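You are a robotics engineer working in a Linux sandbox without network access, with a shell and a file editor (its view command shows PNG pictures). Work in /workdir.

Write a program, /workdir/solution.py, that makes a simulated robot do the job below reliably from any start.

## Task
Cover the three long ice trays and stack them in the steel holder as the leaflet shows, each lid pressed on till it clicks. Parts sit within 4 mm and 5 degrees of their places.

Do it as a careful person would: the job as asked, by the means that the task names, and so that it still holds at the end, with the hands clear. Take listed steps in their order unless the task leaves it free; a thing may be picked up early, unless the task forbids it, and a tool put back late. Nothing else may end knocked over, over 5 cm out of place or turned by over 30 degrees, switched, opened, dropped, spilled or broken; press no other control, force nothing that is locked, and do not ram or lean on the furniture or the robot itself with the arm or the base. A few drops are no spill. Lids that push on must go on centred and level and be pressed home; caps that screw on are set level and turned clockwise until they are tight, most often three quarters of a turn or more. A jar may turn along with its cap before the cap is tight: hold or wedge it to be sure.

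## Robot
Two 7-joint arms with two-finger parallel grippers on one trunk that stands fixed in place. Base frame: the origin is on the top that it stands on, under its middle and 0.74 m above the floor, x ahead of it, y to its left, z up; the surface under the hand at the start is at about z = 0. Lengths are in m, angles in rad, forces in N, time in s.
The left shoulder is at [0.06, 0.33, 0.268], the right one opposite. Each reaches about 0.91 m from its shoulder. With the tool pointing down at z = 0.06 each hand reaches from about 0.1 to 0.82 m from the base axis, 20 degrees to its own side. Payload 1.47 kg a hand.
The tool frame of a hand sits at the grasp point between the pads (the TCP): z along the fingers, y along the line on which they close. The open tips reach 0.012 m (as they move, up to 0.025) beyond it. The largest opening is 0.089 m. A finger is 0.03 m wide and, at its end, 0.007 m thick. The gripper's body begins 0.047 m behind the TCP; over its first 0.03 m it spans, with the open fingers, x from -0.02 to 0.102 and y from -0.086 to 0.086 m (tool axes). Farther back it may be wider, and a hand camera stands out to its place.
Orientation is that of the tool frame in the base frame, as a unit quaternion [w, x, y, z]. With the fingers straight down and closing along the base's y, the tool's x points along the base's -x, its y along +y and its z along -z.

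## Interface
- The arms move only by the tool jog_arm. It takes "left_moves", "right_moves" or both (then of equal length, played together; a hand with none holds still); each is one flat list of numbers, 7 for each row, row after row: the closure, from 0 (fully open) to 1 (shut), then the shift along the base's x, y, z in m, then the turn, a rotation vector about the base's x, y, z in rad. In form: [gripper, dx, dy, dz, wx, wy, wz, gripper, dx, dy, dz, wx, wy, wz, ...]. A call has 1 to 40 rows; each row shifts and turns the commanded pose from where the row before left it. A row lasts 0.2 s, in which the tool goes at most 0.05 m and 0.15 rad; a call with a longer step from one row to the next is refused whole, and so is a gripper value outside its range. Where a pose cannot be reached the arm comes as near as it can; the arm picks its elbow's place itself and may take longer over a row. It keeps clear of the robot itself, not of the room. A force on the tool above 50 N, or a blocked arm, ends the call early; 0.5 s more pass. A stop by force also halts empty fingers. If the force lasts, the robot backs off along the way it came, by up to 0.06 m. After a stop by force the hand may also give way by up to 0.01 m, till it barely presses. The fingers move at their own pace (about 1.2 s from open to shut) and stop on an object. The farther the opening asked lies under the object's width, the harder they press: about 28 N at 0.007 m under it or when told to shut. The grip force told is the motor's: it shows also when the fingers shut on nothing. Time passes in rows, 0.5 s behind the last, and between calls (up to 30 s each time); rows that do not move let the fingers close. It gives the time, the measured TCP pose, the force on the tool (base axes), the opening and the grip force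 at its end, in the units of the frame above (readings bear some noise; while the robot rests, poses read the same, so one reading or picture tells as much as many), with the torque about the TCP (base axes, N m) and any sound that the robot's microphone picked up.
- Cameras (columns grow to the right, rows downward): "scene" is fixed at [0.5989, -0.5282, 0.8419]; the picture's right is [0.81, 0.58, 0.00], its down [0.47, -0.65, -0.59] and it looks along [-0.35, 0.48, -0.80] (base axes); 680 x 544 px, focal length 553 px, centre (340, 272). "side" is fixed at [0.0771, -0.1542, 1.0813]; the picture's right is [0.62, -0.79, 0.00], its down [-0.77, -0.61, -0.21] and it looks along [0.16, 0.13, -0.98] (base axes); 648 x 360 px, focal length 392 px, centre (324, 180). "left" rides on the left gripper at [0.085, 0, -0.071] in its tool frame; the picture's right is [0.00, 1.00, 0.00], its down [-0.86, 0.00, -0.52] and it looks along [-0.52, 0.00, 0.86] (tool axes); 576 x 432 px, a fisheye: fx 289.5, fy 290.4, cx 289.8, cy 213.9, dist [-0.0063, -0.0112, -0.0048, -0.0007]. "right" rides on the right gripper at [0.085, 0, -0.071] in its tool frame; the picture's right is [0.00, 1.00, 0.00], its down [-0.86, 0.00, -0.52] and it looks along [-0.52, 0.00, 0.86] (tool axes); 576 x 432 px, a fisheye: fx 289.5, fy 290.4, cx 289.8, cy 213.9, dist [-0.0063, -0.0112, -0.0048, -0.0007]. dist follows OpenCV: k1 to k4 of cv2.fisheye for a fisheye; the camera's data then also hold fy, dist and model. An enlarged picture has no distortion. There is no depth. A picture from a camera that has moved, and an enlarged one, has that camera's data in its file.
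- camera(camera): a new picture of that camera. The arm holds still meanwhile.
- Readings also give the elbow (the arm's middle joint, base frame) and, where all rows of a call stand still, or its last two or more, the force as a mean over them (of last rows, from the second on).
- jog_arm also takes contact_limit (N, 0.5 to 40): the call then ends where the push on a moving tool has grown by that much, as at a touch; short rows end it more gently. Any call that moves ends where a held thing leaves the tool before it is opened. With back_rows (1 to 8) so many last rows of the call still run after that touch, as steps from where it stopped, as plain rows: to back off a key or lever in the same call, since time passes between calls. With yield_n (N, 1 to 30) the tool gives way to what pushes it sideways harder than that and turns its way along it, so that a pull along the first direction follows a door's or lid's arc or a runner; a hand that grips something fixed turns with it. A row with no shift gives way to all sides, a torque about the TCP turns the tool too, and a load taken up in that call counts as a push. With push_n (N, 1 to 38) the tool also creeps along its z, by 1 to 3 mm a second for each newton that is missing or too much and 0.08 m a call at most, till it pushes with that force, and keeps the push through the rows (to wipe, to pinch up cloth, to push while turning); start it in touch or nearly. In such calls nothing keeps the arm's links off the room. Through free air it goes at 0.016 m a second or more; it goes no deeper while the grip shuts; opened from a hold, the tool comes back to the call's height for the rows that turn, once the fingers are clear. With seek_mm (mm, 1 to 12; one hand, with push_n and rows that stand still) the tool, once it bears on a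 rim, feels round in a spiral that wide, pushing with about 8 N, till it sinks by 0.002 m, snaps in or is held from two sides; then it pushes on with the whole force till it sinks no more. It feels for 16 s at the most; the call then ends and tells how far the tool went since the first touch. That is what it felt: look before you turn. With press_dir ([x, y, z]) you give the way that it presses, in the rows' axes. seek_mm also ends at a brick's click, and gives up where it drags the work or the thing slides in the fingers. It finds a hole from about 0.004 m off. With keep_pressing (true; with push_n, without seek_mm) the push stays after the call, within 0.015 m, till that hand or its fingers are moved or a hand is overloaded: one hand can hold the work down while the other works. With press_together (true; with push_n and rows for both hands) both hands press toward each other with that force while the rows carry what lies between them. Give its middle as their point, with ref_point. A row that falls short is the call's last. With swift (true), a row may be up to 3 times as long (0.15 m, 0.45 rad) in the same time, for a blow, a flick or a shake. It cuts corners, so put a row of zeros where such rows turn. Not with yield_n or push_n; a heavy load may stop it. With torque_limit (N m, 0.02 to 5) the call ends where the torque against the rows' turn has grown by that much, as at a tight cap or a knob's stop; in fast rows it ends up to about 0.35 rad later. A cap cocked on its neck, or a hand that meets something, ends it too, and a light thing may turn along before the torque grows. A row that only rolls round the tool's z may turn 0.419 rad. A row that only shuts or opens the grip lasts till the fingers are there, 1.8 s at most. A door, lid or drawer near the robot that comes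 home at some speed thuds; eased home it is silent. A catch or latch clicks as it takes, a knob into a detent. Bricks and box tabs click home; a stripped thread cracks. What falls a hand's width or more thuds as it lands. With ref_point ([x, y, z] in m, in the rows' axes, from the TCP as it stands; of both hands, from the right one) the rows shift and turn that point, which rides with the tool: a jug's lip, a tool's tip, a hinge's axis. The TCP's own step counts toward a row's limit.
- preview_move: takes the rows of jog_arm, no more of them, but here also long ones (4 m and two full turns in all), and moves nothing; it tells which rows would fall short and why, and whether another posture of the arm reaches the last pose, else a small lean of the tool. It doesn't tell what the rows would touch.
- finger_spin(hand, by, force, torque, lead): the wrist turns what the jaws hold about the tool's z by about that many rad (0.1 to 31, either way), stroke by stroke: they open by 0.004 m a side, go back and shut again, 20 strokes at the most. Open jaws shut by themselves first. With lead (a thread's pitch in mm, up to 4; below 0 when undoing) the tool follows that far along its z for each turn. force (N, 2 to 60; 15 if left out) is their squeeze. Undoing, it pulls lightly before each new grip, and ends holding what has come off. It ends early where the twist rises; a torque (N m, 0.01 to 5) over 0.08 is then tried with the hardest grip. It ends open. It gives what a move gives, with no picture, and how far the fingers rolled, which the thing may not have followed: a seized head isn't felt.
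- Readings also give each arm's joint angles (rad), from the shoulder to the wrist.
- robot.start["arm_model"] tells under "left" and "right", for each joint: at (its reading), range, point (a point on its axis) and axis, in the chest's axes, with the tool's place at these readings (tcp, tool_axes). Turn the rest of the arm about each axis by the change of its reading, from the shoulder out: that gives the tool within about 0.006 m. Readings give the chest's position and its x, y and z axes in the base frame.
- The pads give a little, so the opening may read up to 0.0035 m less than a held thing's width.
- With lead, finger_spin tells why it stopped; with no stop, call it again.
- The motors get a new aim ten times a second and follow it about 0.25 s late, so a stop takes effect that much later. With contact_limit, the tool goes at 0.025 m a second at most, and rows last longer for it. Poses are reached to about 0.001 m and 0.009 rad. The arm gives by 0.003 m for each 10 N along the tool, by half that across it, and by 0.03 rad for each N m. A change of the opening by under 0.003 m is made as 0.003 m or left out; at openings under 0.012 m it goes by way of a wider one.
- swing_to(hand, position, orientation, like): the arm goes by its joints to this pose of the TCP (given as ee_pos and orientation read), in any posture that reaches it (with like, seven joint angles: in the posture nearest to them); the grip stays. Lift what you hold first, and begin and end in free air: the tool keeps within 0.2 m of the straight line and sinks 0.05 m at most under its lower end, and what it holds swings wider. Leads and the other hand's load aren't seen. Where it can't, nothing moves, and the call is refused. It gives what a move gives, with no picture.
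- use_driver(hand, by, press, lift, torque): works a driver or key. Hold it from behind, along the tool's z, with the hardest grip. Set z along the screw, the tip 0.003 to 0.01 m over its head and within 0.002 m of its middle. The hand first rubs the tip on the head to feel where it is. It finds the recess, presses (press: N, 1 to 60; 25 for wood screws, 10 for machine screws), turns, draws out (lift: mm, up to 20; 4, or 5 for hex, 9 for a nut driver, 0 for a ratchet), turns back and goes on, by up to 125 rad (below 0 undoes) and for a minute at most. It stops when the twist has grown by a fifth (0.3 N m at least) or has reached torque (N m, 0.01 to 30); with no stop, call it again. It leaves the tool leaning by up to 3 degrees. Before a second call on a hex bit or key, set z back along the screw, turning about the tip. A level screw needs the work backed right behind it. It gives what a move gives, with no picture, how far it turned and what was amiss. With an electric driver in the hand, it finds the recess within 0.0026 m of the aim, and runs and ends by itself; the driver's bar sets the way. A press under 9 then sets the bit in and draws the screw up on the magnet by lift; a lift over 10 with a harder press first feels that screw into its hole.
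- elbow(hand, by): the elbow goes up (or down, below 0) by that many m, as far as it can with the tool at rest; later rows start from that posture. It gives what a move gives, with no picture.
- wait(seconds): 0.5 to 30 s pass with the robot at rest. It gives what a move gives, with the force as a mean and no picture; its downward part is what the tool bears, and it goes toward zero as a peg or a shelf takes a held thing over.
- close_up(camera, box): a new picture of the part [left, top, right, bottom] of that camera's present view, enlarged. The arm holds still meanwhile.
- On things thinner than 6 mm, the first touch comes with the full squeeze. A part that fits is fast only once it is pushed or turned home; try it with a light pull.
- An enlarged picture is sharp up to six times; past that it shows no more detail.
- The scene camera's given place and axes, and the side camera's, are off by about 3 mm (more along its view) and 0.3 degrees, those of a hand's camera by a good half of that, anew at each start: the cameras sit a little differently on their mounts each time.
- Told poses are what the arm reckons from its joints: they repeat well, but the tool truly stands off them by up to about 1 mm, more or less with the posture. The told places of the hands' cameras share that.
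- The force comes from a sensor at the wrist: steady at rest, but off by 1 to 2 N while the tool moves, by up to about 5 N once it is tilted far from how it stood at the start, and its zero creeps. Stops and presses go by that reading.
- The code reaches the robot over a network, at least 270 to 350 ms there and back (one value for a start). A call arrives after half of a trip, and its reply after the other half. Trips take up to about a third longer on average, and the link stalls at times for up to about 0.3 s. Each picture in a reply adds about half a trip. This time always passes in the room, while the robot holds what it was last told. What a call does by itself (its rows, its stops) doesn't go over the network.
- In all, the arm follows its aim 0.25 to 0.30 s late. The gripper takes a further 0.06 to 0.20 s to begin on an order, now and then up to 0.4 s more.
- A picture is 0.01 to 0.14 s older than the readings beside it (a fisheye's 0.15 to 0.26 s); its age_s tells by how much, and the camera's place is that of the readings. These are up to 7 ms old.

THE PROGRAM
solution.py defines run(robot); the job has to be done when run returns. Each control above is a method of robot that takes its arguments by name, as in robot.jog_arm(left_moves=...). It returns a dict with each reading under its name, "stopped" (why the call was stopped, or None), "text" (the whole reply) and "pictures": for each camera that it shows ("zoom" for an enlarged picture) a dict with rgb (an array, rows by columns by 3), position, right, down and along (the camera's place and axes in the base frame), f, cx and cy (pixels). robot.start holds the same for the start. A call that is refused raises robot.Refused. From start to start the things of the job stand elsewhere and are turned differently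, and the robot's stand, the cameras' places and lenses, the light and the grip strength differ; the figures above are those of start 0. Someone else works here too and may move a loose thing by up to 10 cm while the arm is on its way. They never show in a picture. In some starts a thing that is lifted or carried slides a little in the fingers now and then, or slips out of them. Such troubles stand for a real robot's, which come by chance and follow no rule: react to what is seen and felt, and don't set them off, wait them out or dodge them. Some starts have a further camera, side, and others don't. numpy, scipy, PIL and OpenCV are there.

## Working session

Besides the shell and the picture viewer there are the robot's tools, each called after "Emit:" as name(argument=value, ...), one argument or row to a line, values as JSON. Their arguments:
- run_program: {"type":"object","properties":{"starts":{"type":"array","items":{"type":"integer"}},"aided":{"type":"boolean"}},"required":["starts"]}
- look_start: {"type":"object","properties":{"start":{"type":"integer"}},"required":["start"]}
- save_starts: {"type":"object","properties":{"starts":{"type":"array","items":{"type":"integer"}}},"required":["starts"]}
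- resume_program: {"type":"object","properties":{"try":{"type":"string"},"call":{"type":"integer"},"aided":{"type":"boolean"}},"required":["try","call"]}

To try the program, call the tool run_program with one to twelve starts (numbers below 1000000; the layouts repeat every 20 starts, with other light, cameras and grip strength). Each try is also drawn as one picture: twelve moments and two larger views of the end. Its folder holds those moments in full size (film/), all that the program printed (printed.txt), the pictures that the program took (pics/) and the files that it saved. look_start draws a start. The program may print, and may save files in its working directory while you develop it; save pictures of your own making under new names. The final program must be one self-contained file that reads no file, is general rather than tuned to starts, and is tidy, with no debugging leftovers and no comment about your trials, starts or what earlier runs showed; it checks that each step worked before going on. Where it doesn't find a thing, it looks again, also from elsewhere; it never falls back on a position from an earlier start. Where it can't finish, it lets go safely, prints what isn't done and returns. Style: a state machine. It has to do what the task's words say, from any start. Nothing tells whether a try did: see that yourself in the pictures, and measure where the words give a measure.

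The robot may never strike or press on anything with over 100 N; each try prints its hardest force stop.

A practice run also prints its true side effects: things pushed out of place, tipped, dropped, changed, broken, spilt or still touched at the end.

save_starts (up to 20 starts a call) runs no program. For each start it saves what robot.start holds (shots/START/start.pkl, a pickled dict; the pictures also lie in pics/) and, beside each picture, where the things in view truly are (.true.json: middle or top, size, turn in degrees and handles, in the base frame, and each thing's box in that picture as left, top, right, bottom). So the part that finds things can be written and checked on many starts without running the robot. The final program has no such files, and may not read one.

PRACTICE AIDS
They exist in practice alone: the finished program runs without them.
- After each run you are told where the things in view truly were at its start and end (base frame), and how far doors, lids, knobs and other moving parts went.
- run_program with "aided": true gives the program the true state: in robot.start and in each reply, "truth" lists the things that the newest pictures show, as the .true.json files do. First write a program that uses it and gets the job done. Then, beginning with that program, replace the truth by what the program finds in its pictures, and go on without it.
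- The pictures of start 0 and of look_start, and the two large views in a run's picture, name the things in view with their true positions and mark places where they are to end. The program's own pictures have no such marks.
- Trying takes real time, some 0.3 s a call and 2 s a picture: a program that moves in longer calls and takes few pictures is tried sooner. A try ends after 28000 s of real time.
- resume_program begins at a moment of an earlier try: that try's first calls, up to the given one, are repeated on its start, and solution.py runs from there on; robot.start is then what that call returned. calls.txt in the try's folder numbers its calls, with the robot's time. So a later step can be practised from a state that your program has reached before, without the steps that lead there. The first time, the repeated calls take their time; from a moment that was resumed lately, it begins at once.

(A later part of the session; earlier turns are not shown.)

```bash
cd /workdir; cat build.sh; wc -l src/*; cat src/a_geometry.py src/b_shapes.py
```

```text
#!/bin/sh
cd /workdir && cat src/[a-f]_*.py "$@" > solution.py && python3 -c "import solution"
  111 src/a_geometry.py
  198 src/b_shapes.py
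  283 src/c_vision.py
  181 src/d_arm.py
  108 src/e_plan.py
  399 src/f_job.py
 1280 total
"""Cover three ice trays and stack them in the steel holder, in the leaflet's order."""
import itertools
from dataclasses import dataclass
from enum import Enum, auto

import cv2
import numpy as np
from scipy import ndimage
from scipy.spatial.transform import Rotation

# ------------------------------------------------------------------ geometry
# A pose is a 4 x 4 matrix. A part's frame is at its middle, x along it and z up;
# the holder's frame is under its middle, on the table.


def shift(x=0.0, y=0.0, z=0.0):
    pose = np.eye(4)
    pose[:3, 3] = x, y, z
    return pose


def turn(x=0.0, y=0.0, z=0.0):
    pose = np.eye(4)
    pose[:3, :3] = Rotation.from_rotvec([x, y, z]).as_matrix()
    return pose


def flat(x, y, z, yaw):
    return shift(x, y, z) @ turn(z=yaw)


def inverse(pose):
    return np.linalg.inv(pose)


def apply(pose, points):
    return np.asarray(points) @ pose[:3, :3].T + pose[:3, 3]


def rotation_vector(pose):
    return Rotation.from_matrix(pose[:3, :3]).as_rotvec()


def yaw_of(pose):
    """Heading of a part, or of a hand, judged by its y axis."""
    return np.arctan2(-pose[0, 1], pose[1, 1])


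def tilt_of(pose):
    return np.arccos(np.clip(pose[2, 2], -1, 1))


def wrap(angle, period=2 * np.pi):
    return (angle + period / 2) % period - period / 2


def distance(a, b):
    return np.linalg.norm(a[:3, 3] - b[:3, 3])


def unit(vectors):
    return vectors / np.maximum(np.linalg.norm(vectors, axis=-1, keepdims=True), 1e-9)


HALF_TURN = turn(z=np.pi)
FINGERS_DOWN = turn(y=np.pi)
CORNERS = np.array(list(itertools.product((-1, 1), repeat=3)))


@dataclass
class Box:
    pose: np.ndarray
    half: np.ndarray

    @staticmethod
    def between(low, high):
        low, high = np.array(low), np.array(high)
        return Box(shift(*(low + high) / 2), np.abs(high - low) / 2)

    def corners(self):
        return apply(self.pose, CORNERS * self.half)

    def hides(self, eye, points):
        """Which of the points lie in or behind the box, seen from eye."""
        into = inverse(self.pose)
        start = apply(into, eye)
        rays = apply(into, points) - start + 1e-12
        a, b = (-self.half - start) / rays, (self.half - start) / rays
        enter, leave = np.minimum(a, b).max(-1), np.maximum(a, b).min(-1)
        return (enter < leave) & (enter < 1) & (leave > 0)


def placed(pose, boxes):
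    return [Box(pose @ box.pose, box.half) for box in boxes]


def clearance(boxes, others):
    """Least gap between two sets of boxes along their separating axes; below 0 they overlap."""
    if not boxes or not others:
        return np.inf
    pairs = list(itertools.product(boxes, others))
    poses = np.array([[a.pose, b.pose] for a, b in pairs])
    halves = np.array([[*a.half, *b.half] for a, b in pairs])
    own = poses[..., :3, :3].transpose(0, 1, 3, 2).reshape(-1, 6, 3)
    crossed = np.cross(own[:, :3, None], own[:, None, 3:]).reshape(-1, 9, 3)
    axes = np.concatenate([own, unit(crossed + 1e-7)], axis=1)
    apart = np.abs(np.einsum("pak,pk->pa", axes, poses[:, 0, :3, 3] - poses[:, 1, :3, 3]))
    spans = np.einsum("paj,pj->pa", np.abs(np.einsum("pak,pjk->paj", axes, own)), halves)
    return (apart - spans).max(1).min()


# ------------------------------------------------------------------ shapes

FULL_GAP = 0.089
CAMERA = shift(0.085, 0, -0.071)
LENS = turn(y=-0.543) @ turn(z=np.pi / 2)


def tip_reach(gap):
    """How far the fingertips reach beyond the TCP at this opening."""
    return np.interp(gap, [0.0, 0.022, 0.048, 0.065, 0.076, 0.089],
                     [0.0243, 0.0254, 0.0232, 0.0202, 0.0171, 0.0122])


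def hand_boxes(gap):
    """The hand in its tool frame: the two fingertips first, then all the rest."""
    tip, inner = tip_reach(gap), gap / 2
    sided = [((-0.0155, inner, tip - 0.012), (0.0155, inner + 0.007, tip)),
             ((-0.016, inner, tip - 0.052), (0.016, inner + 0.016, tip - 0.012)),
             ((-0.016, 0.02, -0.08), (0.016, inner + 0.032, tip - 0.05)),
             ((-0.01, 0.04, -0.08), (0.01, 0.058 + 0.32 * gap, tip - 0.062))]
    boxes = [Box.between(np.multiply(low, (1, side, 1)), np.multiply(high, (1, side, 1)))
             for low, high in sided for side in (1, -1)]
    return boxes + [Box.between((-0.03, -0.053, -0.066), (0.024, 0.053, -0.047)),
                    Box.between((-0.038, -0.053, -0.15), (0.036, 0.053, -0.066)),
                    Box.between((-0.055, -0.055, -0.26), (0.055, 0.055, -0.15)),
                    Box.between((-0.061, -0.02, -0.118), (-0.037, 0.02, -0.079)),
                    Box(shift(0.093, 0, -0.0815) @ LENS, np.full(3, 0.0125))]


# A short piece of an edge: its middle, half its run, the way out of the material, and which
# side of the thing it belongs to. It shows while the face with the normal `front` is turned
# to the camera and the face with the normal `back` is turned away.
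EDGE = np.dtype([("middle", float, 3), ("run", float, 3), ("out", float, 3),
                 ("front", float, 3), ("back", float, 3), ("side", int)])
UP = np.array([0.0, 0.0, 1.0])
ANY = np.zeros(3)
SIDES = np.array([[1.0, 0, 0], [0, 1, 0], [-1, 0, 0], [0, -1, 0]])


def line(start, end, out, front=ANY, back=ANY, side=0, piece=0.016):
    start, end = np.array(start), np.array(end)
    count = max(1, round(np.linalg.norm(end - start) / piece))
    run = (end - start) / (2 * count)
    return [(start + (2 * i + 1) * run, run, out, front, back, side) for i in range(count)]


def block_edges(top, foot, rounding, middle_x=0.0, hollow=False, piece=0.016):
    """Outline of a block, or of a hollow, with top and foot as (half length, half width, z)."""
    edges = []
    for side, normal in enumerate(SIDES):
        along = np.cross(UP, normal)
        run = along * (np.abs(along) @ top - rounding)
        high, low = ((normal + UP) * level + (middle_x, 0, 0) for level in (top, foot))
        out = -normal if hollow else normal
        wall = unit(np.cross(along, high - low)) * (-1 if hollow else 1)
        edges += line(high - run, high + run, out + UP, UP, wall, side, piece)
        edges += line(low - run, low + run, out, wall, -UP, side, piece)
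    return edges


def level_outline(half_x, half_y, z, rounding=0.005, middle_x=0.0):
    """A level rectangle that shows from all sides."""
    edges, half = [], np.array([half_x, half_y, 0])
    for side, normal in enumerate(SIDES):
        along = np.cross(UP, normal)
        middle, run = normal * half + (middle_x, 0, z), along * (np.abs(along) @ half - rounding)
        edges += line(middle - run, middle + run, normal, side=side, piece=0.014)
    return np.array(edges, EDGE)


def across(strips):
    return ndimage.gaussian_filter1d(strips, 0.8, axis=1, order=1)


def saturate(strength, half):
    return strength ** 2 / (strength ** 2 + half ** 2)


def crests(strength, width=5):
    """Keep only the tops of the humps of each row."""
    return (strength / (ndimage.maximum_filter1d(strength, width, axis=1) + 1e-6)) ** 2


def colour_step(strips, scale):
    """Edge likelihood along strips of log colour that run outward: any sharp change."""
    strength = np.linalg.norm(across(strips), axis=2)
    return saturate(strength, 0.05) * crests(strength)


def dark_step(strips, scale):
    """The same where the inside is darker in some colour, as the trays and the fingers are."""
    strength = np.linalg.norm(np.maximum(across(np.exp(strips / 2)), 0), axis=2)
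    return saturate(strength, 0.3) * crests(strength)


def dark_line(strips, scale):
    """The same for the thin dark band that the rim of a clear lid shows as."""
    grey = ndimage.gaussian_filter1d(strips.mean(2), 0.5, axis=1)
    depth = ndimage.grey_closing(grey, size=(1, 2 * round(0.002 * scale) + 3)) - grey
    strength = ndimage.gaussian_filter1d(depth, 0.0005 * scale, axis=1)
    return saturate(strength, 0.1) * crests(strength, 2 * round(0.0015 * scale) + 3)


@dataclass(eq=False)
class Shape:
    edges: np.ndarray
    boxes: list
    likelihood: object

    @property
    def half(self):
        return self.boxes[0].half


CELLS = (-0.063, -0.021, 0.021, 0.063)


def tray_shape(width=0.048):
    """Each cell counts as a side of its own, so that a fit that is a cell off scores low."""
    edges = [(*edge[:-1], 0) for edge in block_edges((0.086, width / 2, 0.02), (0.086, width / 2, -0.0175), 0.007)]
    for number, x in enumerate(CELLS, 1):
        cell = block_edges((0.0198, width * 0.43, 0.02), (0.0192, width * 0.402, 0.0175), 0.005, x, hollow=True)
        edges += [(*edge[:-1], number) for edge in cell]
    return Shape(np.array(edges, EDGE), [Box(shift(), np.array([0.086, width / 2, 0.02]))], dark_step)


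def lid_shape(width=0.053, from_afar=False):
    """A lid is soft: between the fingers it is as narrow as their gap.

    Its rim does not show at a glancing view, nor, from afar, straight from above. The last
    stretches of the long sides count by themselves, so that a fit that is off along it scores low.
    """
    inset = np.interp(width, [0.031, 0.053], [0.0017, 0.0006])
    rim = level_outline(0.0873, width / 2 - inset, 0.0046, 0.006)
    rim["middle"][rim["side"] % 2 == 0, 2] = 0.006
    for side, end in ((4, 1), (5, -1)):
        rim["side"][(rim["out"][:, 1] != 0) & (end * rim["middle"][:, 0] > 0.068)] = side
    rim["front"] = rim["out"] + 1.3 * UP
    if from_afar:
        outside = rim.copy()
        outside["front"], rim["back"] = rim["out"] - 0.16 * UP, rim["out"] + 0.08 * UP
        rim = np.concatenate([rim, outside])
    return Shape(rim, [Box(shift(), np.array([0.0885, width / 2, 0.0065]))], dark_line)


def holder_shape():
    edges = block_edges((0.102, 0.045, 0.008), (0.102, 0.045, 0.0), 0.002)
    boxes = [Box.between((-0.102, -0.045, 0), (0.102, 0.045, 0.008))]
    for end in (1, -1):
        ahead = np.array([end, 0, 0])
        boxes += [Box.between((end * 0.09, -0.0305, 0), (end * 0.0925, 0.0305, 0.126)),
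                  Box.between((end * 0.0925, -0.0305, 0.126), (end * 0.096, 0.0305, 0.13))]
        for x in (0.0937, 0.0962):
            edges += line((end * x, -0.029, 0.13), (end * x, 0.029, 0.13), ahead, side=5 + end)
        for flank in (1, -1):
            mirror, aside = np.array([end, flank, 1]), np.array([0, flank, 0])
            boxes += [Box.between(mirror * (0.076, 0.028, 0), mirror * (0.09, 0.0305, 0.126)),
                      Box.between(mirror * (0.076, 0.0305, 0.126), mirror * (0.09, 0.034, 0.13))]
            for y in (0.0317, 0.0342):
                edges += line(mirror * (0.077, y, 0.13), mirror * (0.089, y, 0.13), aside, side=5, piece=0.006)
            for x, y, first, second in ((0.076, 0.028, -ahead, -aside), (0.076, 0.0305, -ahead, aside),
                                        (0.0925, 0.0305, ahead, aside)):
                for front, back in ((first, second), (second, first)):
                    edges += line(mirror * (x, y, 0.02), mirror * (x, y, 0.12), first + second,
                                  front, back, 5, 0.025)
    return Shape(np.array(edges, EDGE), boxes, colour_step)


def board_shape(rails):
    edges = block_edges((0.12, 0.125, 0.01), (0.12, 0.125, 0.0), 0.003, piece=0.03)
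    boxes = [Box.between((-0.12, -0.125, 0), (0.12, 0.125, 0.008))]
    for side in (1, -1):
        boxes += [Box.between((side * 0.114, -0.125, 0), (side * 0.12, 0.125, 0.011)),
                  Box.between((-0.12, side * 0.119, 0), (0.12, side * 0.125, 0.011))]
        if rails:
            boxes.append(Box.between((side * 0.057, -0.116, 0), (side * 0.063, 0.116, 0.015)))
            for x in (0.057, 0.063):
                edges += line((side * x, -0.11, 0.015), (side * x, 0.11, 0.015), SIDES[0], side=4, piece=0.03)
    return Shape(np.array(edges, EDGE), boxes, colour_step)


def fingers_shape():
    """The outline of the open fingers, in the tool's axes but from the hand camera's place."""
    edges = []
    for flank in (1, -1):
        lines = [((0.01, 0.0444, 0.0093), (-0.01, 0.0444, 0.0093), (0, -1, 0)),
                 ((-0.0143, 0.0444, 0.005), (-0.0143, 0.0444, -0.024), (0, -1, 0)),
                 ((0.015, 0.048, 0.0095), (0.015, 0.051, 0.0095), (1, 0, 0)),
                 ((0.015, 0.0521, 0.008), (0.015, 0.0521, 0.0), (0, 1, 0))]
        for start, end, out in np.multiply(lines, (1, flank, 1)):
            edges += line(*apply(inverse(CAMERA), [start, end]), out, side=len(edges), piece=0.002)
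    return Shape(np.array(edges, EDGE), [], dark_step)


TRAY, LID, HOLDER, FINGERS = tray_shape(), lid_shape(from_afar=True), holder_shape(), fingers_shape()
TRAY_BOARD, LID_BOARD = board_shape(rails=False), board_shape(rails=True)
```

```bash
cd /workdir; cat src/c_vision.py
```

```text
# ------------------------------------------------------------------ vision


@dataclass(eq=False)
class Thing:
    shape: Shape
    pose: np.ndarray
    score: float = 0.0
    name: str = ""

    def boxes(self):
        return placed(self.pose, self.shape.boxes)


class View:
    """An enlarged picture; `correction` takes its camera from the told pose to the true one."""

    def __init__(self, picture, correction, in_the_way):
        self.rgb = picture["rgb"]
        self.log = np.log(self.rgb.astype(np.float32) + 12)
        self.focal = picture["f"]
        self.centre = np.array([picture["cx"], picture["cy"]]) - 0.5
        told = shift(*picture["position"])
        told[:3, :3] = np.transpose([picture["right"], picture["down"], picture["along"]])
        self.pose = correction @ told
        self.in_the_way = in_the_way

    def project(self, points):
        local = apply(inverse(self.pose), points)
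        return self.centre + self.focal * local[..., :2] / np.maximum(local[..., 2:], 1e-3)

    def shows(self, points, boxes=()):
        pixels = self.project(points)
        shown = ((pixels > 5) & (pixels < np.array(self.rgb.shape[1::-1]) - 6)).all(-1)
        for box in (*self.in_the_way, *boxes):
            if shown.any():
                shown[shown] = ~box.hides(self.pose[:3, 3], points[shown])
        return shown

    def sample(self, pixels):
        return cv2.remap(self.log, pixels.astype(np.float32), None, cv2.INTER_LINEAR,
                         borderMode=cv2.BORDER_REPLICATE)


class Probes:
    """For each piece of edge in view, how likely the edge is at each offset across it."""

    def __init__(self, shape, pose, views, reach, boxes=()):
        self.offsets = np.linspace(-reach, reach, 81)
        own = [Box(pose @ box.pose, box.half - 0.0008) for box in shape.boxes if len(shape.boxes) > 1]
        found = [self._probe(shape, pose, view, [*own, *boxes]) for view in views]
        self.view_index = np.repeat(np.arange(len(views)), [len(each[0]) for each in found])
        self.points, self.normals, self.sides, self.profiles = map(np.concatenate, zip(*found))

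    def _probe(self, shape, pose, view, boxes):
        eye = view.pose[:3, 3]
        to_eye = unit(apply(inverse(pose), eye) - shape.edges["middle"])
        facing = {name: (shape.edges[name] * to_eye).sum(1) for name in ("front", "back", "run")}
        edges = shape.edges[(facing["front"] >= 0) & (facing["back"] <= 0)
                            & (np.abs(facing["run"]) < 0.97 * np.linalg.norm(shape.edges["run"], axis=1))]
        for end in (1, -1):
            edges = edges[view.shows(apply(pose, edges["middle"] + end * edges["run"]), boxes)]
        points = apply(pose, edges["middle"])
        runs, outs = edges["run"] @ pose[:3, :3].T, edges["out"] @ pose[:3, :3].T
        normals = unit(np.cross(runs, points - eye))
        normals *= np.where((normals * outs).sum(1) < 0, -1, 1)[:, None]
        if not len(edges):
            return points, normals, edges["side"], np.zeros((0, len(self.offsets)))
        pixels = view.project(points)
        along = view.project(points + runs) - pixels
        outward = unit(along[:, ::-1] * (1, -1))
        scales = ((view.project(points + 1e-4 * normals) - pixels) * outward).sum(1) / 1e-4
        outward, scales = outward * np.sign(scales)[:, None], np.abs(scales)
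        count = int(self.offsets[-1] * scales.max()) + 20
        steps = np.arange(-count, count + 1)
        strip = pixels[:, None] + steps[:, None] * outward[:, None]
        strips = np.mean([view.sample(strip + t * along[:, None]) for t in np.linspace(-0.8, 0.8, 11)], axis=0)
        likely = shape.likelihood(strips, np.median(scales))
        profiles = [np.interp(self.offsets * scale, steps, row) for scale, row in zip(scales, likely)]
        return points, normals, edges["side"], np.array(profiles)

    def slopes(self, frame):
        """How each offset changes with a small shift and turn in that frame."""
        normals = self.normals @ frame[:3, :3]
        return np.hstack([normals, np.cross(apply(inverse(frame), self.points), normals)])

    def support(self, offsets, slack):
        """The likelihood of each piece near the given offsets."""
        step = self.offsets[1] - self.offsets[0]
        near = np.arange(-int(2 * slack / step) - 1, int(2 * slack / step) + 2) * step
        widened = ndimage.grey_dilation(np.log(self.profiles + 1e-3), structure=[-0.5 * (near / slack) ** 2])
        widened = np.pad(np.exp(widened), ((0, 0), (1, 1)))
        index = np.clip((offsets - self.offsets[0]) / step + 1.5, 0, len(self.offsets) + 1).astype(int)
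        return widened[np.arange(len(widened)), index]

    def best_move(self, slopes, spread):
        """Search widely for the move that puts most pieces on edges."""
        weights = np.bincount(self.sides)[self.sides] ** -0.5

        def ranked(moves, slack):
            worth = self.support(moves @ slopes.T, slack) @ weights / weights.sum()
            return moves[np.argsort(0.002 * ((moves / spread) ** 2).sum(1) - worth)]

        random, slack = np.random.default_rng(0), 0.12 * self.offsets[-1]
        moves = ranked(random.normal(size=(1500, 6)) * spread, slack)[:30]
        moves = ranked(np.tile(moves, (30, 1)) + 0.3 * random.normal(size=(900, 6)) * spread, slack)
        slacks = np.geomspace(slack, 0.0006, 4)
        return ranked(np.array([self.settle(slopes, move, 0, spread, slacks) for move in moves[:30:3]]), 0.0005)[0]

    def settle(self, slopes, move, expected, spread, slacks):
        """Least squares onto the nearest likely edges, from `move` on."""
        for slack in slacks:
            pull = self.profiles ** 2 * np.exp(-0.5 * ((self.offsets - (slopes @ move)[:, None]) / slack) ** 2)
            targets = pull @ self.offsets / (pull.sum(1) + 1e-12)
            weighted = slopes.T * pull.max(1) / 0.0007 ** 2
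            move = np.linalg.solve(weighted @ slopes + np.diag(spread ** -2.0),
                                   weighted @ targets + expected / spread ** 2)
        return move

    def score(self, slack=0.001):
        """From 0 to 1: how well the edges show, the weakest side counting for half."""
        support = self.support(np.zeros(len(self.sides)), slack)
        sides = [support[self.sides == side].mean() for side in np.flatnonzero(np.bincount(self.sides) > 1)]
        return (support.mean() + min(sides)) / 2 if len(sides) > 2 else support.mean() / 2


def moved(move):
    return shift(*move[:3]) @ turn(*move[3:])


def move_between(a, b):
    relative = inverse(a) @ b
    return np.concatenate([relative[:3, 3], rotation_vector(relative)])


def fit(shape, guess, views, spread, reach, boxes=()):
    """Fit a shape's edges to the views; spread is the guess's doubt in its six freedoms."""
    pose, spread = guess, np.maximum(spread, 1e-6)
    for span, wide in ((reach, True), (min(reach, 0.006), True), (0.003, False)):
        probes = Probes(shape, pose, views, span, boxes)
        if len(probes.sides) < 8:
            return Thing(shape, pose)
        slopes, expected = probes.slopes(pose), move_between(pose, guess)
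        move = probes.best_move(slopes, spread * span / reach) if wide else np.zeros(6)
        slacks = np.geomspace(0.001, 0.0006, 8)
        pose = pose @ moved(probes.settle(slopes, move, expected, spread, slacks))
    probes = Probes(shape, pose, views, 0.003, boxes)
    return Thing(shape, pose, probes.score() if len(probes.sides) >= 8 else 0.0)


def fit_held(shape, guess, view, fingertips):
    """Fit a part between the fingers, where it may have slid down and tipped."""
    best = Thing(shape, guess)
    for tipped, slid in itertools.product(sorted(np.linspace(-0.5, 0.5, 11), key=abs), (0, 0.009)):
        start = shift(z=-slid) @ fingertips @ turn(y=tipped) @ inverse(fingertips) @ guess
        seen = fit(shape, start, [view], np.array([0.003, 0.0005, 0.005, 0.015, 0.05, 0.006]), 0.012)
        if seen.score > best.score + 0.04:
            best = seen
        if best.score > 0.8:
            break
    return best


class EdgeMap:
    """The lines that the views show in a level plane, on a grid over an area of the table."""
    CELL = 0.003

    def __init__(self, views, area, z, contrast):
        (x0, y0), (x1, y1) = area
        rows, columns = round((x1 - x0) / self.CELL), round((y1 - y0) / self.CELL)
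        cells = np.indices((rows, columns, 1)).transpose(1, 2, 3, 0)[:, :, 0]
        self.points = cells * self.CELL + (x0, y0, z)
        self.seen, self.layers = np.zeros((rows, columns), np.float32), []
        for view in views:
            shown = view.shows(self.points)
            if shown.sum() < 100:
                continue
            window = ndimage.find_objects(shown.astype(int))[0]
            pixels = cv2.resize(view.project(self.points[window]), None, fx=3, fy=3)
            plane = cv2.GaussianBlur(view.sample(pixels), None, 0.6)
            plane -= cv2.GaussianBlur(plane, None, 4)
            gx, gy = np.gradient(plane, axis=(0, 1))
            tensor = np.dstack([(gx * gx - gy * gy).sum(2), (2 * gx * gy).sum(2), (gx * gx + gy * gy).sum(2)])
            tensor = cv2.GaussianBlur(tensor, None, 2)[1::3, 1::3] * shown[window][..., None]
            self.layers.append((window, *np.moveaxis(tensor[..., :2] / (tensor[..., 2:] + contrast ** 2), 2, 0)))
            self.seen += shown

    def lines(self, heading):
        total = np.zeros_like(self.seen)
        cosine, sine = np.float32([np.cos(2 * heading), np.sin(2 * heading)])
        for window, straight, slanted in self.layers:
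            match = np.maximum(-cosine * straight - sine * slanted, 0)
            total[window] += match * match * match
        return total / np.maximum(self.seen, 1)


def search(views, area, outline, count, contrast, yaws=np.arange(0, np.pi, np.pi / 60)):
    """The likeliest level poses (at z = 0) of an outline of level edges within an area."""
    heights = outline["middle"][:, 2].round(3)
    maps = {z: EdgeMap(views, area, z, contrast) for z in set(heights)}
    points = maps[heights[0]].points
    size = points.shape[1::-1]
    worth = []
    for yaw in yaws:
        lines = {(z, quarter): maps[z].lines(yaw + quarter * np.pi / 2) for z in maps for quarter in (0, 1)}
        sides = {}
        for edge, z, cell in zip(outline, heights, apply(turn(z=yaw), outline["middle"]) / EdgeMap.CELL):
            layer = lines[z, int(abs(edge["run"][1]) > abs(edge["run"][0]))]
            slide = np.array([[1, 0, -cell[1]], [0, 1, -cell[0]]])
            sides.setdefault(edge["side"], []).append(cv2.warpAffine(layer, slide, size, flags=cv2.INTER_NEAREST))
        worth.append(np.mean([np.sqrt(np.mean(side, axis=0)) for side in sides.values()], axis=0))
    worth = np.array(worth)
    peaks = np.argwhere((worth == ndimage.maximum_filter(worth, 7, mode="wrap")) & (worth > 0.15))
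    peaks = peaks[np.argsort(-worth[tuple(peaks.T)])[:count]]
    return [flat(*points[row, column, :2], 0, yaws[k]) for k, row, column in peaks]


LEVEL = np.array([0.005, 0.005, 0.0005, 0, 0, 0.04])
LOOSE = np.array([0.005, 0.005, 0.004, 0.1, 0.06, 0.04])
HUES = {"black tray": -0.05, "red tray": 1.2, "teal tray": -0.8}


def best_apart(things, count, taken=()):
    """The best fits that overlap neither one another nor the boxes that are taken."""
    kept = []
    for thing in sorted(things, key=lambda each: -each.score):
        core = Box(thing.pose, thing.shape.half - (0.005, 0.005, 0.003))
        if len(kept) < count and clearance([core], [*taken, *boxes_of(kept)]) > 0:
            kept.append(thing)
    return kept


def boxes_of(things):
    return [box for thing in things for box in thing.boxes()]


def find_holder(views, area, shape):
    outline = np.concatenate([level_outline(0.102, 0.045, 0.006), shape.edges[shape.edges["middle"][:, 2] > 0.129]])
    fits = [fit(shape, guess, views, LEVEL, 0.012) for guess in search(views, area, outline, 4, 0.03)]
    return best_apart(fits, 1)


def find_boards(views, area, boxes):
    guesses = search(views, area, level_outline(0.118, 0.123, 0.008), 6, 0.03, np.arange(0.8, 2.35, 0.05))
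    boards = []
    for shape in (LID_BOARD, TRAY_BOARD):
        fits = [fit(shape, guess, views, LEVEL, 0.012, boxes) for guess in guesses
                if all(distance(guess, board.pose) > 0.22 for board in boards)]
        boards += best_apart(fits, 1)
    return boards


def fit_tray(guess, views, boxes):
    """A small tilt does not show for certain, so such a tray is taken to stand level."""
    tray = fit(TRAY, guess, views, LOOSE, 0.012, boxes)
    if tray.score > 0.35 and tilt_of(tray.pose) < 0.11:
        level = flat(*tray.pose[:3, 3], yaw_of(tray.pose))
        tray.pose = fit(TRAY, level, views, np.array([0.002, 0.002, 0.002, 0, 0, 0.02]), 0.004, boxes).pose
    return tray


def find_trays(views, area, z, boxes):
    outline = np.concatenate([level_outline(0.0205, 0.0215, z + 0.019, middle_x=x) for x in CELLS])
    trays = [fit_tray(guess @ shift(z=z), views, boxes) for guess in search(views, area, outline, 12, 0.1)]
    for tray in trays:
        hue = hue_of(tray, views, boxes)
        tray.name = min(HUES, key=lambda name: abs(HUES[name] - hue))
    return trays


def hue_of(tray, views, boxes):
    """How much redder than grey a tray's rim is."""
    rim = apply(tray.pose, level_outline(0.0845, 0.0222, 0.0195)["middle"])
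    colours = np.concatenate([view.sample(view.project(rim)[None])[0, view.shows(rim, boxes)] for view in views])
    return np.median(colours @ (1, -0.5, -0.5)) if len(colours) else 0.0


def find_lids(views, area, z, boxes):
    lids = [fit(LID, guess @ shift(z=z), views, LOOSE, 0.014, boxes)
            for guess in search(views, area, level_outline(0.087, 0.026, z + 0.005), 20, 0.04)]
    for lid in lids:
        lid.name = "lid"
    return lids
```

```bash
cd /workdir; cat src/d_arm.py src/e_plan.py
```

```text
# ------------------------------------------------------------------ arms

TRAVEL_HEIGHT = 0.2
MID_TWIST = 2.9
PRESS_FORCES = (0, 10, 18, 25, 32, 38)
PRESS_DRIFT = 0.00012    # m that the arm bends outward for each N that it presses down


class Trouble(Exception):
    """A step did not go as planned."""


def at_height(pose, z):
    return shift(z=z - pose[2, 3]) @ pose


class Arm:
    def __init__(self, robot, name):
        self.robot, self.name = robot, name
        self.side = 1 if name == "left" else -1
        self.foot = np.array([0.06, self.side * 0.33, 0.0])
        self.reply = robot.start
        self.closure = 0.0
        self.mount = np.eye(4)
        self.load = None         # the kind of part between the fingers
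        self.heard_click = False

    def read(self, key):
        return np.array(self.reply[f"{self.name}_{key}"])

    @property
    def pose(self):
        w, *xyz = self.read("orientation")
        return shift(*self.read("ee_pos")) @ turn(*Rotation.from_quat([*xyz, w]).as_rotvec())

    @property
    def gap(self):
        return float(self.read("finger_gap"))

    def to_polar(self, pose, twist_near=MID_TWIST):
        """A pose as bearing and distance from the arm's foot, height, wrist twist and lean."""
        x, y, z = pose[:3, 3] - self.foot
        bearing, yaw = np.arctan2(y, x), yaw_of(pose)
        twist = twist_near + wrap(self.side * (yaw - bearing) - twist_near)
        return np.array([bearing, np.hypot(x, y), z, twist, *rotation_vector(turn(z=-yaw) @ pose @ FINGERS_DOWN)])

    def from_polar(self, polar):
        bearing, radius, z, twist, *lean = polar
        return flat(*self.foot, bearing) @ flat(radius, 0, z, self.side * twist) @ turn(*lean) @ FINGERS_DOWN

    def strain(self, pose):
        """0 for a comfortable pose, 1 with the wrist fully twisted, too near the foot or too far aside."""
        wrist = pose @ shift(z=-0.2)
        _, radius, _, twist = self.to_polar(wrist)[:4]
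        return max(0.0, (abs(twist - MID_TWIST) - 1.7) / 0.8, (0.22 - radius) / 0.045, (abs(wrist[1, 3]) - 0.52) / 0.08)

    def rows(self, targets, step, swing=0.14):
        """Rows that lead through the targets, on arcs round the arm's foot."""
        knots = [self.to_polar(self.pose, self.read("joint angles")[6] + MID_TWIST), *map(self.to_polar, targets)]
        poses = [self.pose]
        for start, end in zip(knots, knots[1:]):
            bearing, radius, z, twist, *lean = end - start
            length = np.linalg.norm([bearing * max(start[1], end[1]), radius, z])
            angle = abs(bearing + self.side * twist) + np.linalg.norm(lean)
            count = int(max(length / step, angle / swing)) + 1
            poses += [self.from_polar(polar) for polar in np.linspace(start, end, count + 1)[1:]]
        return np.array([[self.closure, *(b - a)[:3, 3], *rotation_vector(b @ inverse(a))]
                         for a, b in zip(poses, poses[1:])])

    def can_follow(self, targets):
        rows = self.rows(targets, step=0.15, swing=0.6)
        try:
            reply = self.robot.preview_move(**{f"{self.name}_moves": rows.ravel().tolist()})
        except self.robot.Refused:
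            return False
        return "every row is in reach" in reply["text"]

    def jog(self, rows, **options):
        """Play rows; tells whether a touch, or something shifting in the fingers, stopped them."""
        for first in range(0, len(rows), 40):
            moves = np.ravel(rows[first:first + 40]).tolist()
            self.reply = self.robot.jog_arm(**{f"{self.name}_moves": moves}, **options)
            self.heard_click |= any(sound in str(self.reply.get("heard")) for sound in ("snap", "click"))
            if self.load and not self.holds(self.load):
                raise Trouble("the part slipped out of the fingers")
            stopped = self.reply["stopped"]
            if stopped and not any(harmless in stopped for harmless in ("as much as was asked", "left the tool")):
                raise Trouble(f"the {self.name} arm was {stopped}")
            if stopped:
                return True
        return False

    def stay(self, count, **options):
        return self.jog([[self.closure, 0, 0, 0, 0, 0, 0]] * count, **options)

    def move(self, *targets, step=0.04, within=0.004):
        for target in targets:
            for _ in range(4):
                self.jog(self.rows([target], step))
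                miss = np.linalg.norm(move_between(self.pose, target) * (1, 1, 1, 0.09, 0.09, 0.09))
                if miss < within:
                    break
            if miss > 0.008:
                raise Trouble(f"the {self.name} arm fell short")

    def touch(self, target, force, step=0.005, tries=2):
        """Go towards the target till something resists, and does so again; tells whether anything did."""
        for attempt in range(tries):
            before = self.pose
            if not self.jog(self.rows([target], step), contact_limit=force):
                return False
            if attempt and distance(before, self.pose) < 0.001:
                break
            step = min(step, 0.0015)
        return True

    def press_till_click(self):
        """Press straight down, harder and harder; tells whether a click came."""
        inward = unit((self.foot - self.pose[:3, 3]) * (1, 1, 0))
        for before, force in zip(PRESS_FORCES, PRESS_FORCES[1:]):
            against_drift = [self.closure, *inward * PRESS_DRIFT * (force - before) / 3, 0, 0, 0]
            self.jog([against_drift] * 3 + [[self.closure, 0, 0, 0, 0, 0, 0]] * 2, push_n=force)
            if self.heard_click:
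                return True
        return False

    def grip(self, gap):
        self.load, self.closure = None, 1 - gap / FULL_GAP
        if self.stay(2):
            self.stay(4)

    def holds(self, kind):
        return kind.held_gap - 0.006 < self.gap < kind.width + 0.004 and self.read("grasp_force") > 0.6

    def rise(self, step=0.02):
        if self.pose[2, 3] < TRAVEL_HEIGHT - 0.005:
            self.move(at_height(self.pose, TRAVEL_HEIGHT), step=step)

    def viewpoint(self, x, y, z, lean):
        """The tool's pose with its camera at that place on this arm's side, looking outward."""
        return flat(x, self.side * y, z, self.side * np.pi / 2) @ FINGERS_DOWN @ turn(y=lean) @ inverse(CAMERA)

    def park(self):
        place = self.viewpoint(0.3, 0.42, 0.36, 0.4)
        if distance(self.pose, place) > 0.01:
            self.rise()
            self.move(place)

    def withdraw(self):
        """Free the fingers and park; shut fingers may be inside a part, so they open only afterwards."""
        self.load = None
        if 0.025 < self.gap < 0.06:
            self.grip(0.063)
        self.park()
        self.grip(FULL_GAP)

    def look(self, points):
        """An enlarged view of these points from the hand's fisheye camera."""
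        lens, tool = self.robot.start["pictures"][self.name], self.pose
        local = apply(inverse(tool @ CAMERA @ LENS), points)
        aside = np.linalg.norm(local[:, :2], axis=1, keepdims=True)
        pixels = (lens["cx"], lens["cy"]) + lens["f"] * np.arctan2(aside, local[:, 2:]) * unit(local[:, :2])
        size = np.array(lens["rgb"].shape[1::-1])
        low = np.clip(pixels.min(0), 0, size - 60)
        high = np.clip(pixels.max(0), low + 60, size)
        reply = self.robot.close_up(camera=self.name, box=[int(value) for value in (*low, *high)])
        hand = [Box(box.pose, box.half + 0.001) for box in placed(tool, hand_boxes(self.gap)[:-1])]
        return View(reply["pictures"]["zoom"], tool @ self.mount @ inverse(tool), hand)

    def calibrate(self):
        """Find how the camera sits on the hand, from where it sees the open fingers."""
        self.mount = np.eye(4)
        camera = self.pose @ CAMERA
        view = self.look(Box(self.pose, np.array([0.016, 0.062, 0.015])).corners())
        view.in_the_way = []
        fingers = fit(FINGERS, camera, [view], np.array([0.002] * 3 + [0.003] * 3), 0.008)
        if fingers.score > 0.7:
            self.mount = CAMERA @ inverse(fingers.pose) @ self.pose
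        return fingers.score > 0.7


# ------------------------------------------------------------------ planning


@dataclass(frozen=True)
class Kind:
    """How one kind of part is handled."""
    shape: object      # its shape, given its width
    width: float
    squeeze: float     # the opening to ask for
    held_gap: float    # the opening that results
    lean: float        # the preferred lean of the hand along the part
    depths: tuple      # heights of the fingertips over its middle, best first


TRAYS = Kind(tray_shape, 0.048, 0.0, 0.046, 0.2, (-0.012, -0.005))
LIDS = Kind(lid_shape, 0.053, 0.038, 0.0385, 0.0, (-0.011, -0.009, -0.007, -0.005, -0.003, -0.001))
OFFSETS = (0.0, 0.014, -0.014, 0.03, -0.03, 0.045, -0.045, 0.06, -0.06)
LEANS = (0.0, 0.1, 0.2, 0.35, 0.5, -0.15, -0.3, -0.45)
OPENINGS = (0.021, 0.014, 0.008)
STAND_OFF = shift(z=-0.07)


@dataclass
class Grasp:
    arm: Arm
    part: Thing
    hold: np.ndarray   # the tool's pose in the part's frame
    opening: float
    direct: bool       # whether the part can go into the holder when held so


def holds(kind):
    """Ways to hold a part across its width, each with its cost."""
    for flip, offset, lean, depth in itertools.product((shift(), HALF_TURN), OFFSETS, LEANS, kind.depths):
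        tips = flip @ shift(offset, 0, depth + 0.013 * abs(np.sin(lean)))
        hold = tips @ FINGERS_DOWN @ turn(y=lean) @ shift(z=-tip_reach(kind.held_gap))
        cost = (offset / 0.025) ** 2 + abs(lean - kind.lean) / 0.12 + (depth - kind.depths[0]) / 0.002
        yield cost + 1.5 * (lean < 0) + 3 * (offset > 0.02), hold


def free_opening(tool, kind, obstacles):
    """The widest opening with which the hand can come to this pose and shut, or None."""
    if clearance(placed(tool, hand_boxes(kind.held_gap)), obstacles) < 0.001:
        return None
    for spare in OPENINGS:
        hand = hand_boxes(kind.width + spare)
        if all(clearance(placed(tool @ shift(z=-back), hand), obstacles) > 0.002 for back in (0, 0.03, 0.06)):
            return kind.width + spare
    return None


def way_to_put(arm, place, hold, kind, obstacles, margin=0.0):
    """The tool's pose that puts a part, held so, in a place, either way round; or None."""
    hand = hand_boxes(kind.width + OPENINGS[1])
    for tool in sorted((place @ flip @ hold for flip in (shift(), HALF_TURN)), key=arm.strain):
        if arm.strain(tool) < 1.2 and clearance(placed(tool, hand), obstacles) > margin:
            return tool
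    return None


def plan_grasp(arms, parts, kind, things, holder, seat, avoid):
    """The cheapest grasp of any of the parts that is clear and in reach, or None."""
    options = []
    for arm, part, (cost, hold) in itertools.product(arms, parts, holds(kind)):
        tool = part.pose @ hold
        if arm.strain(tool) < 1 and arm.side * tool[1, 3] > -0.2:
            tried = sum(distance(tool, pose) < 0.01 for pose in avoid)
            far = np.linalg.norm(tool[:3, 3] - arm.foot) > 0.5
            options.append((cost + 3 * arm.strain(tool) + 4 * tried + 6 * far + 3 * tilt_of(part.pose),
                            arm, part, hold))
    options.sort(key=lambda option: option[0])
    for direct in (True, False):
        previews = 0
        for _, arm, part, hold in options:
            tool = part.pose @ hold
            put = way_to_put(arm, seat, hold, kind, holder.boxes(), 0.005) if direct else tool
            if put is None or arm.strain(put) > 1:
                continue
            opening = free_opening(tool, kind, boxes_of(thing for thing in things if thing is not part))
            if opening is None:
                continue
            above = at_height(tool @ STAND_OFF, max(TRAVEL_HEIGHT, tool[2, 3] + 0.07))
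            if arm.can_follow([above, tool @ STAND_OFF, tool, at_height(tool, TRAVEL_HEIGHT),
                               at_height(put, TRAVEL_HEIGHT), put]):
                return Grasp(arm, part, hold, opening, direct)
            previews += 1
            if previews == 25:
                break
    return None


def free_spot(arm, likely_holds, kind, things, boards):
    """The tool's pose that lays the held part on level, open ground where it is easy to take."""
    obstacles, half = boxes_of(things), kind.shape().half
    places = [board.pose @ shift(y=y, z=max(box.corners()[:, 2].max() for box in board.shape.boxes[::3]))
              for board in boards for y in np.arange(-0.08, 0.081, 0.01)]
    places += [flat(x, y, 0, yaw) for x in np.arange(0.24, 0.37, 0.02) for y in np.arange(-0.3, 0.31, 0.02)
               for yaw in np.arange(4) * np.pi / 4]
    places.sort(key=lambda place: distance(place, shift(0.34, arm.side * 0.27)))
    for hold, ground in itertools.product(likely_holds, places):
        place = ground @ shift(z=half[2])
        if clearance([Box(place, half + (0.008, 0.01, -0.002))], obstacles) > 0:
            tool = way_to_put(arm, place, hold, kind, obstacles, 0.002)
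            if tool is not None and arm.can_follow([at_height(tool, TRAVEL_HEIGHT), tool]):
                return tool
    return None
```

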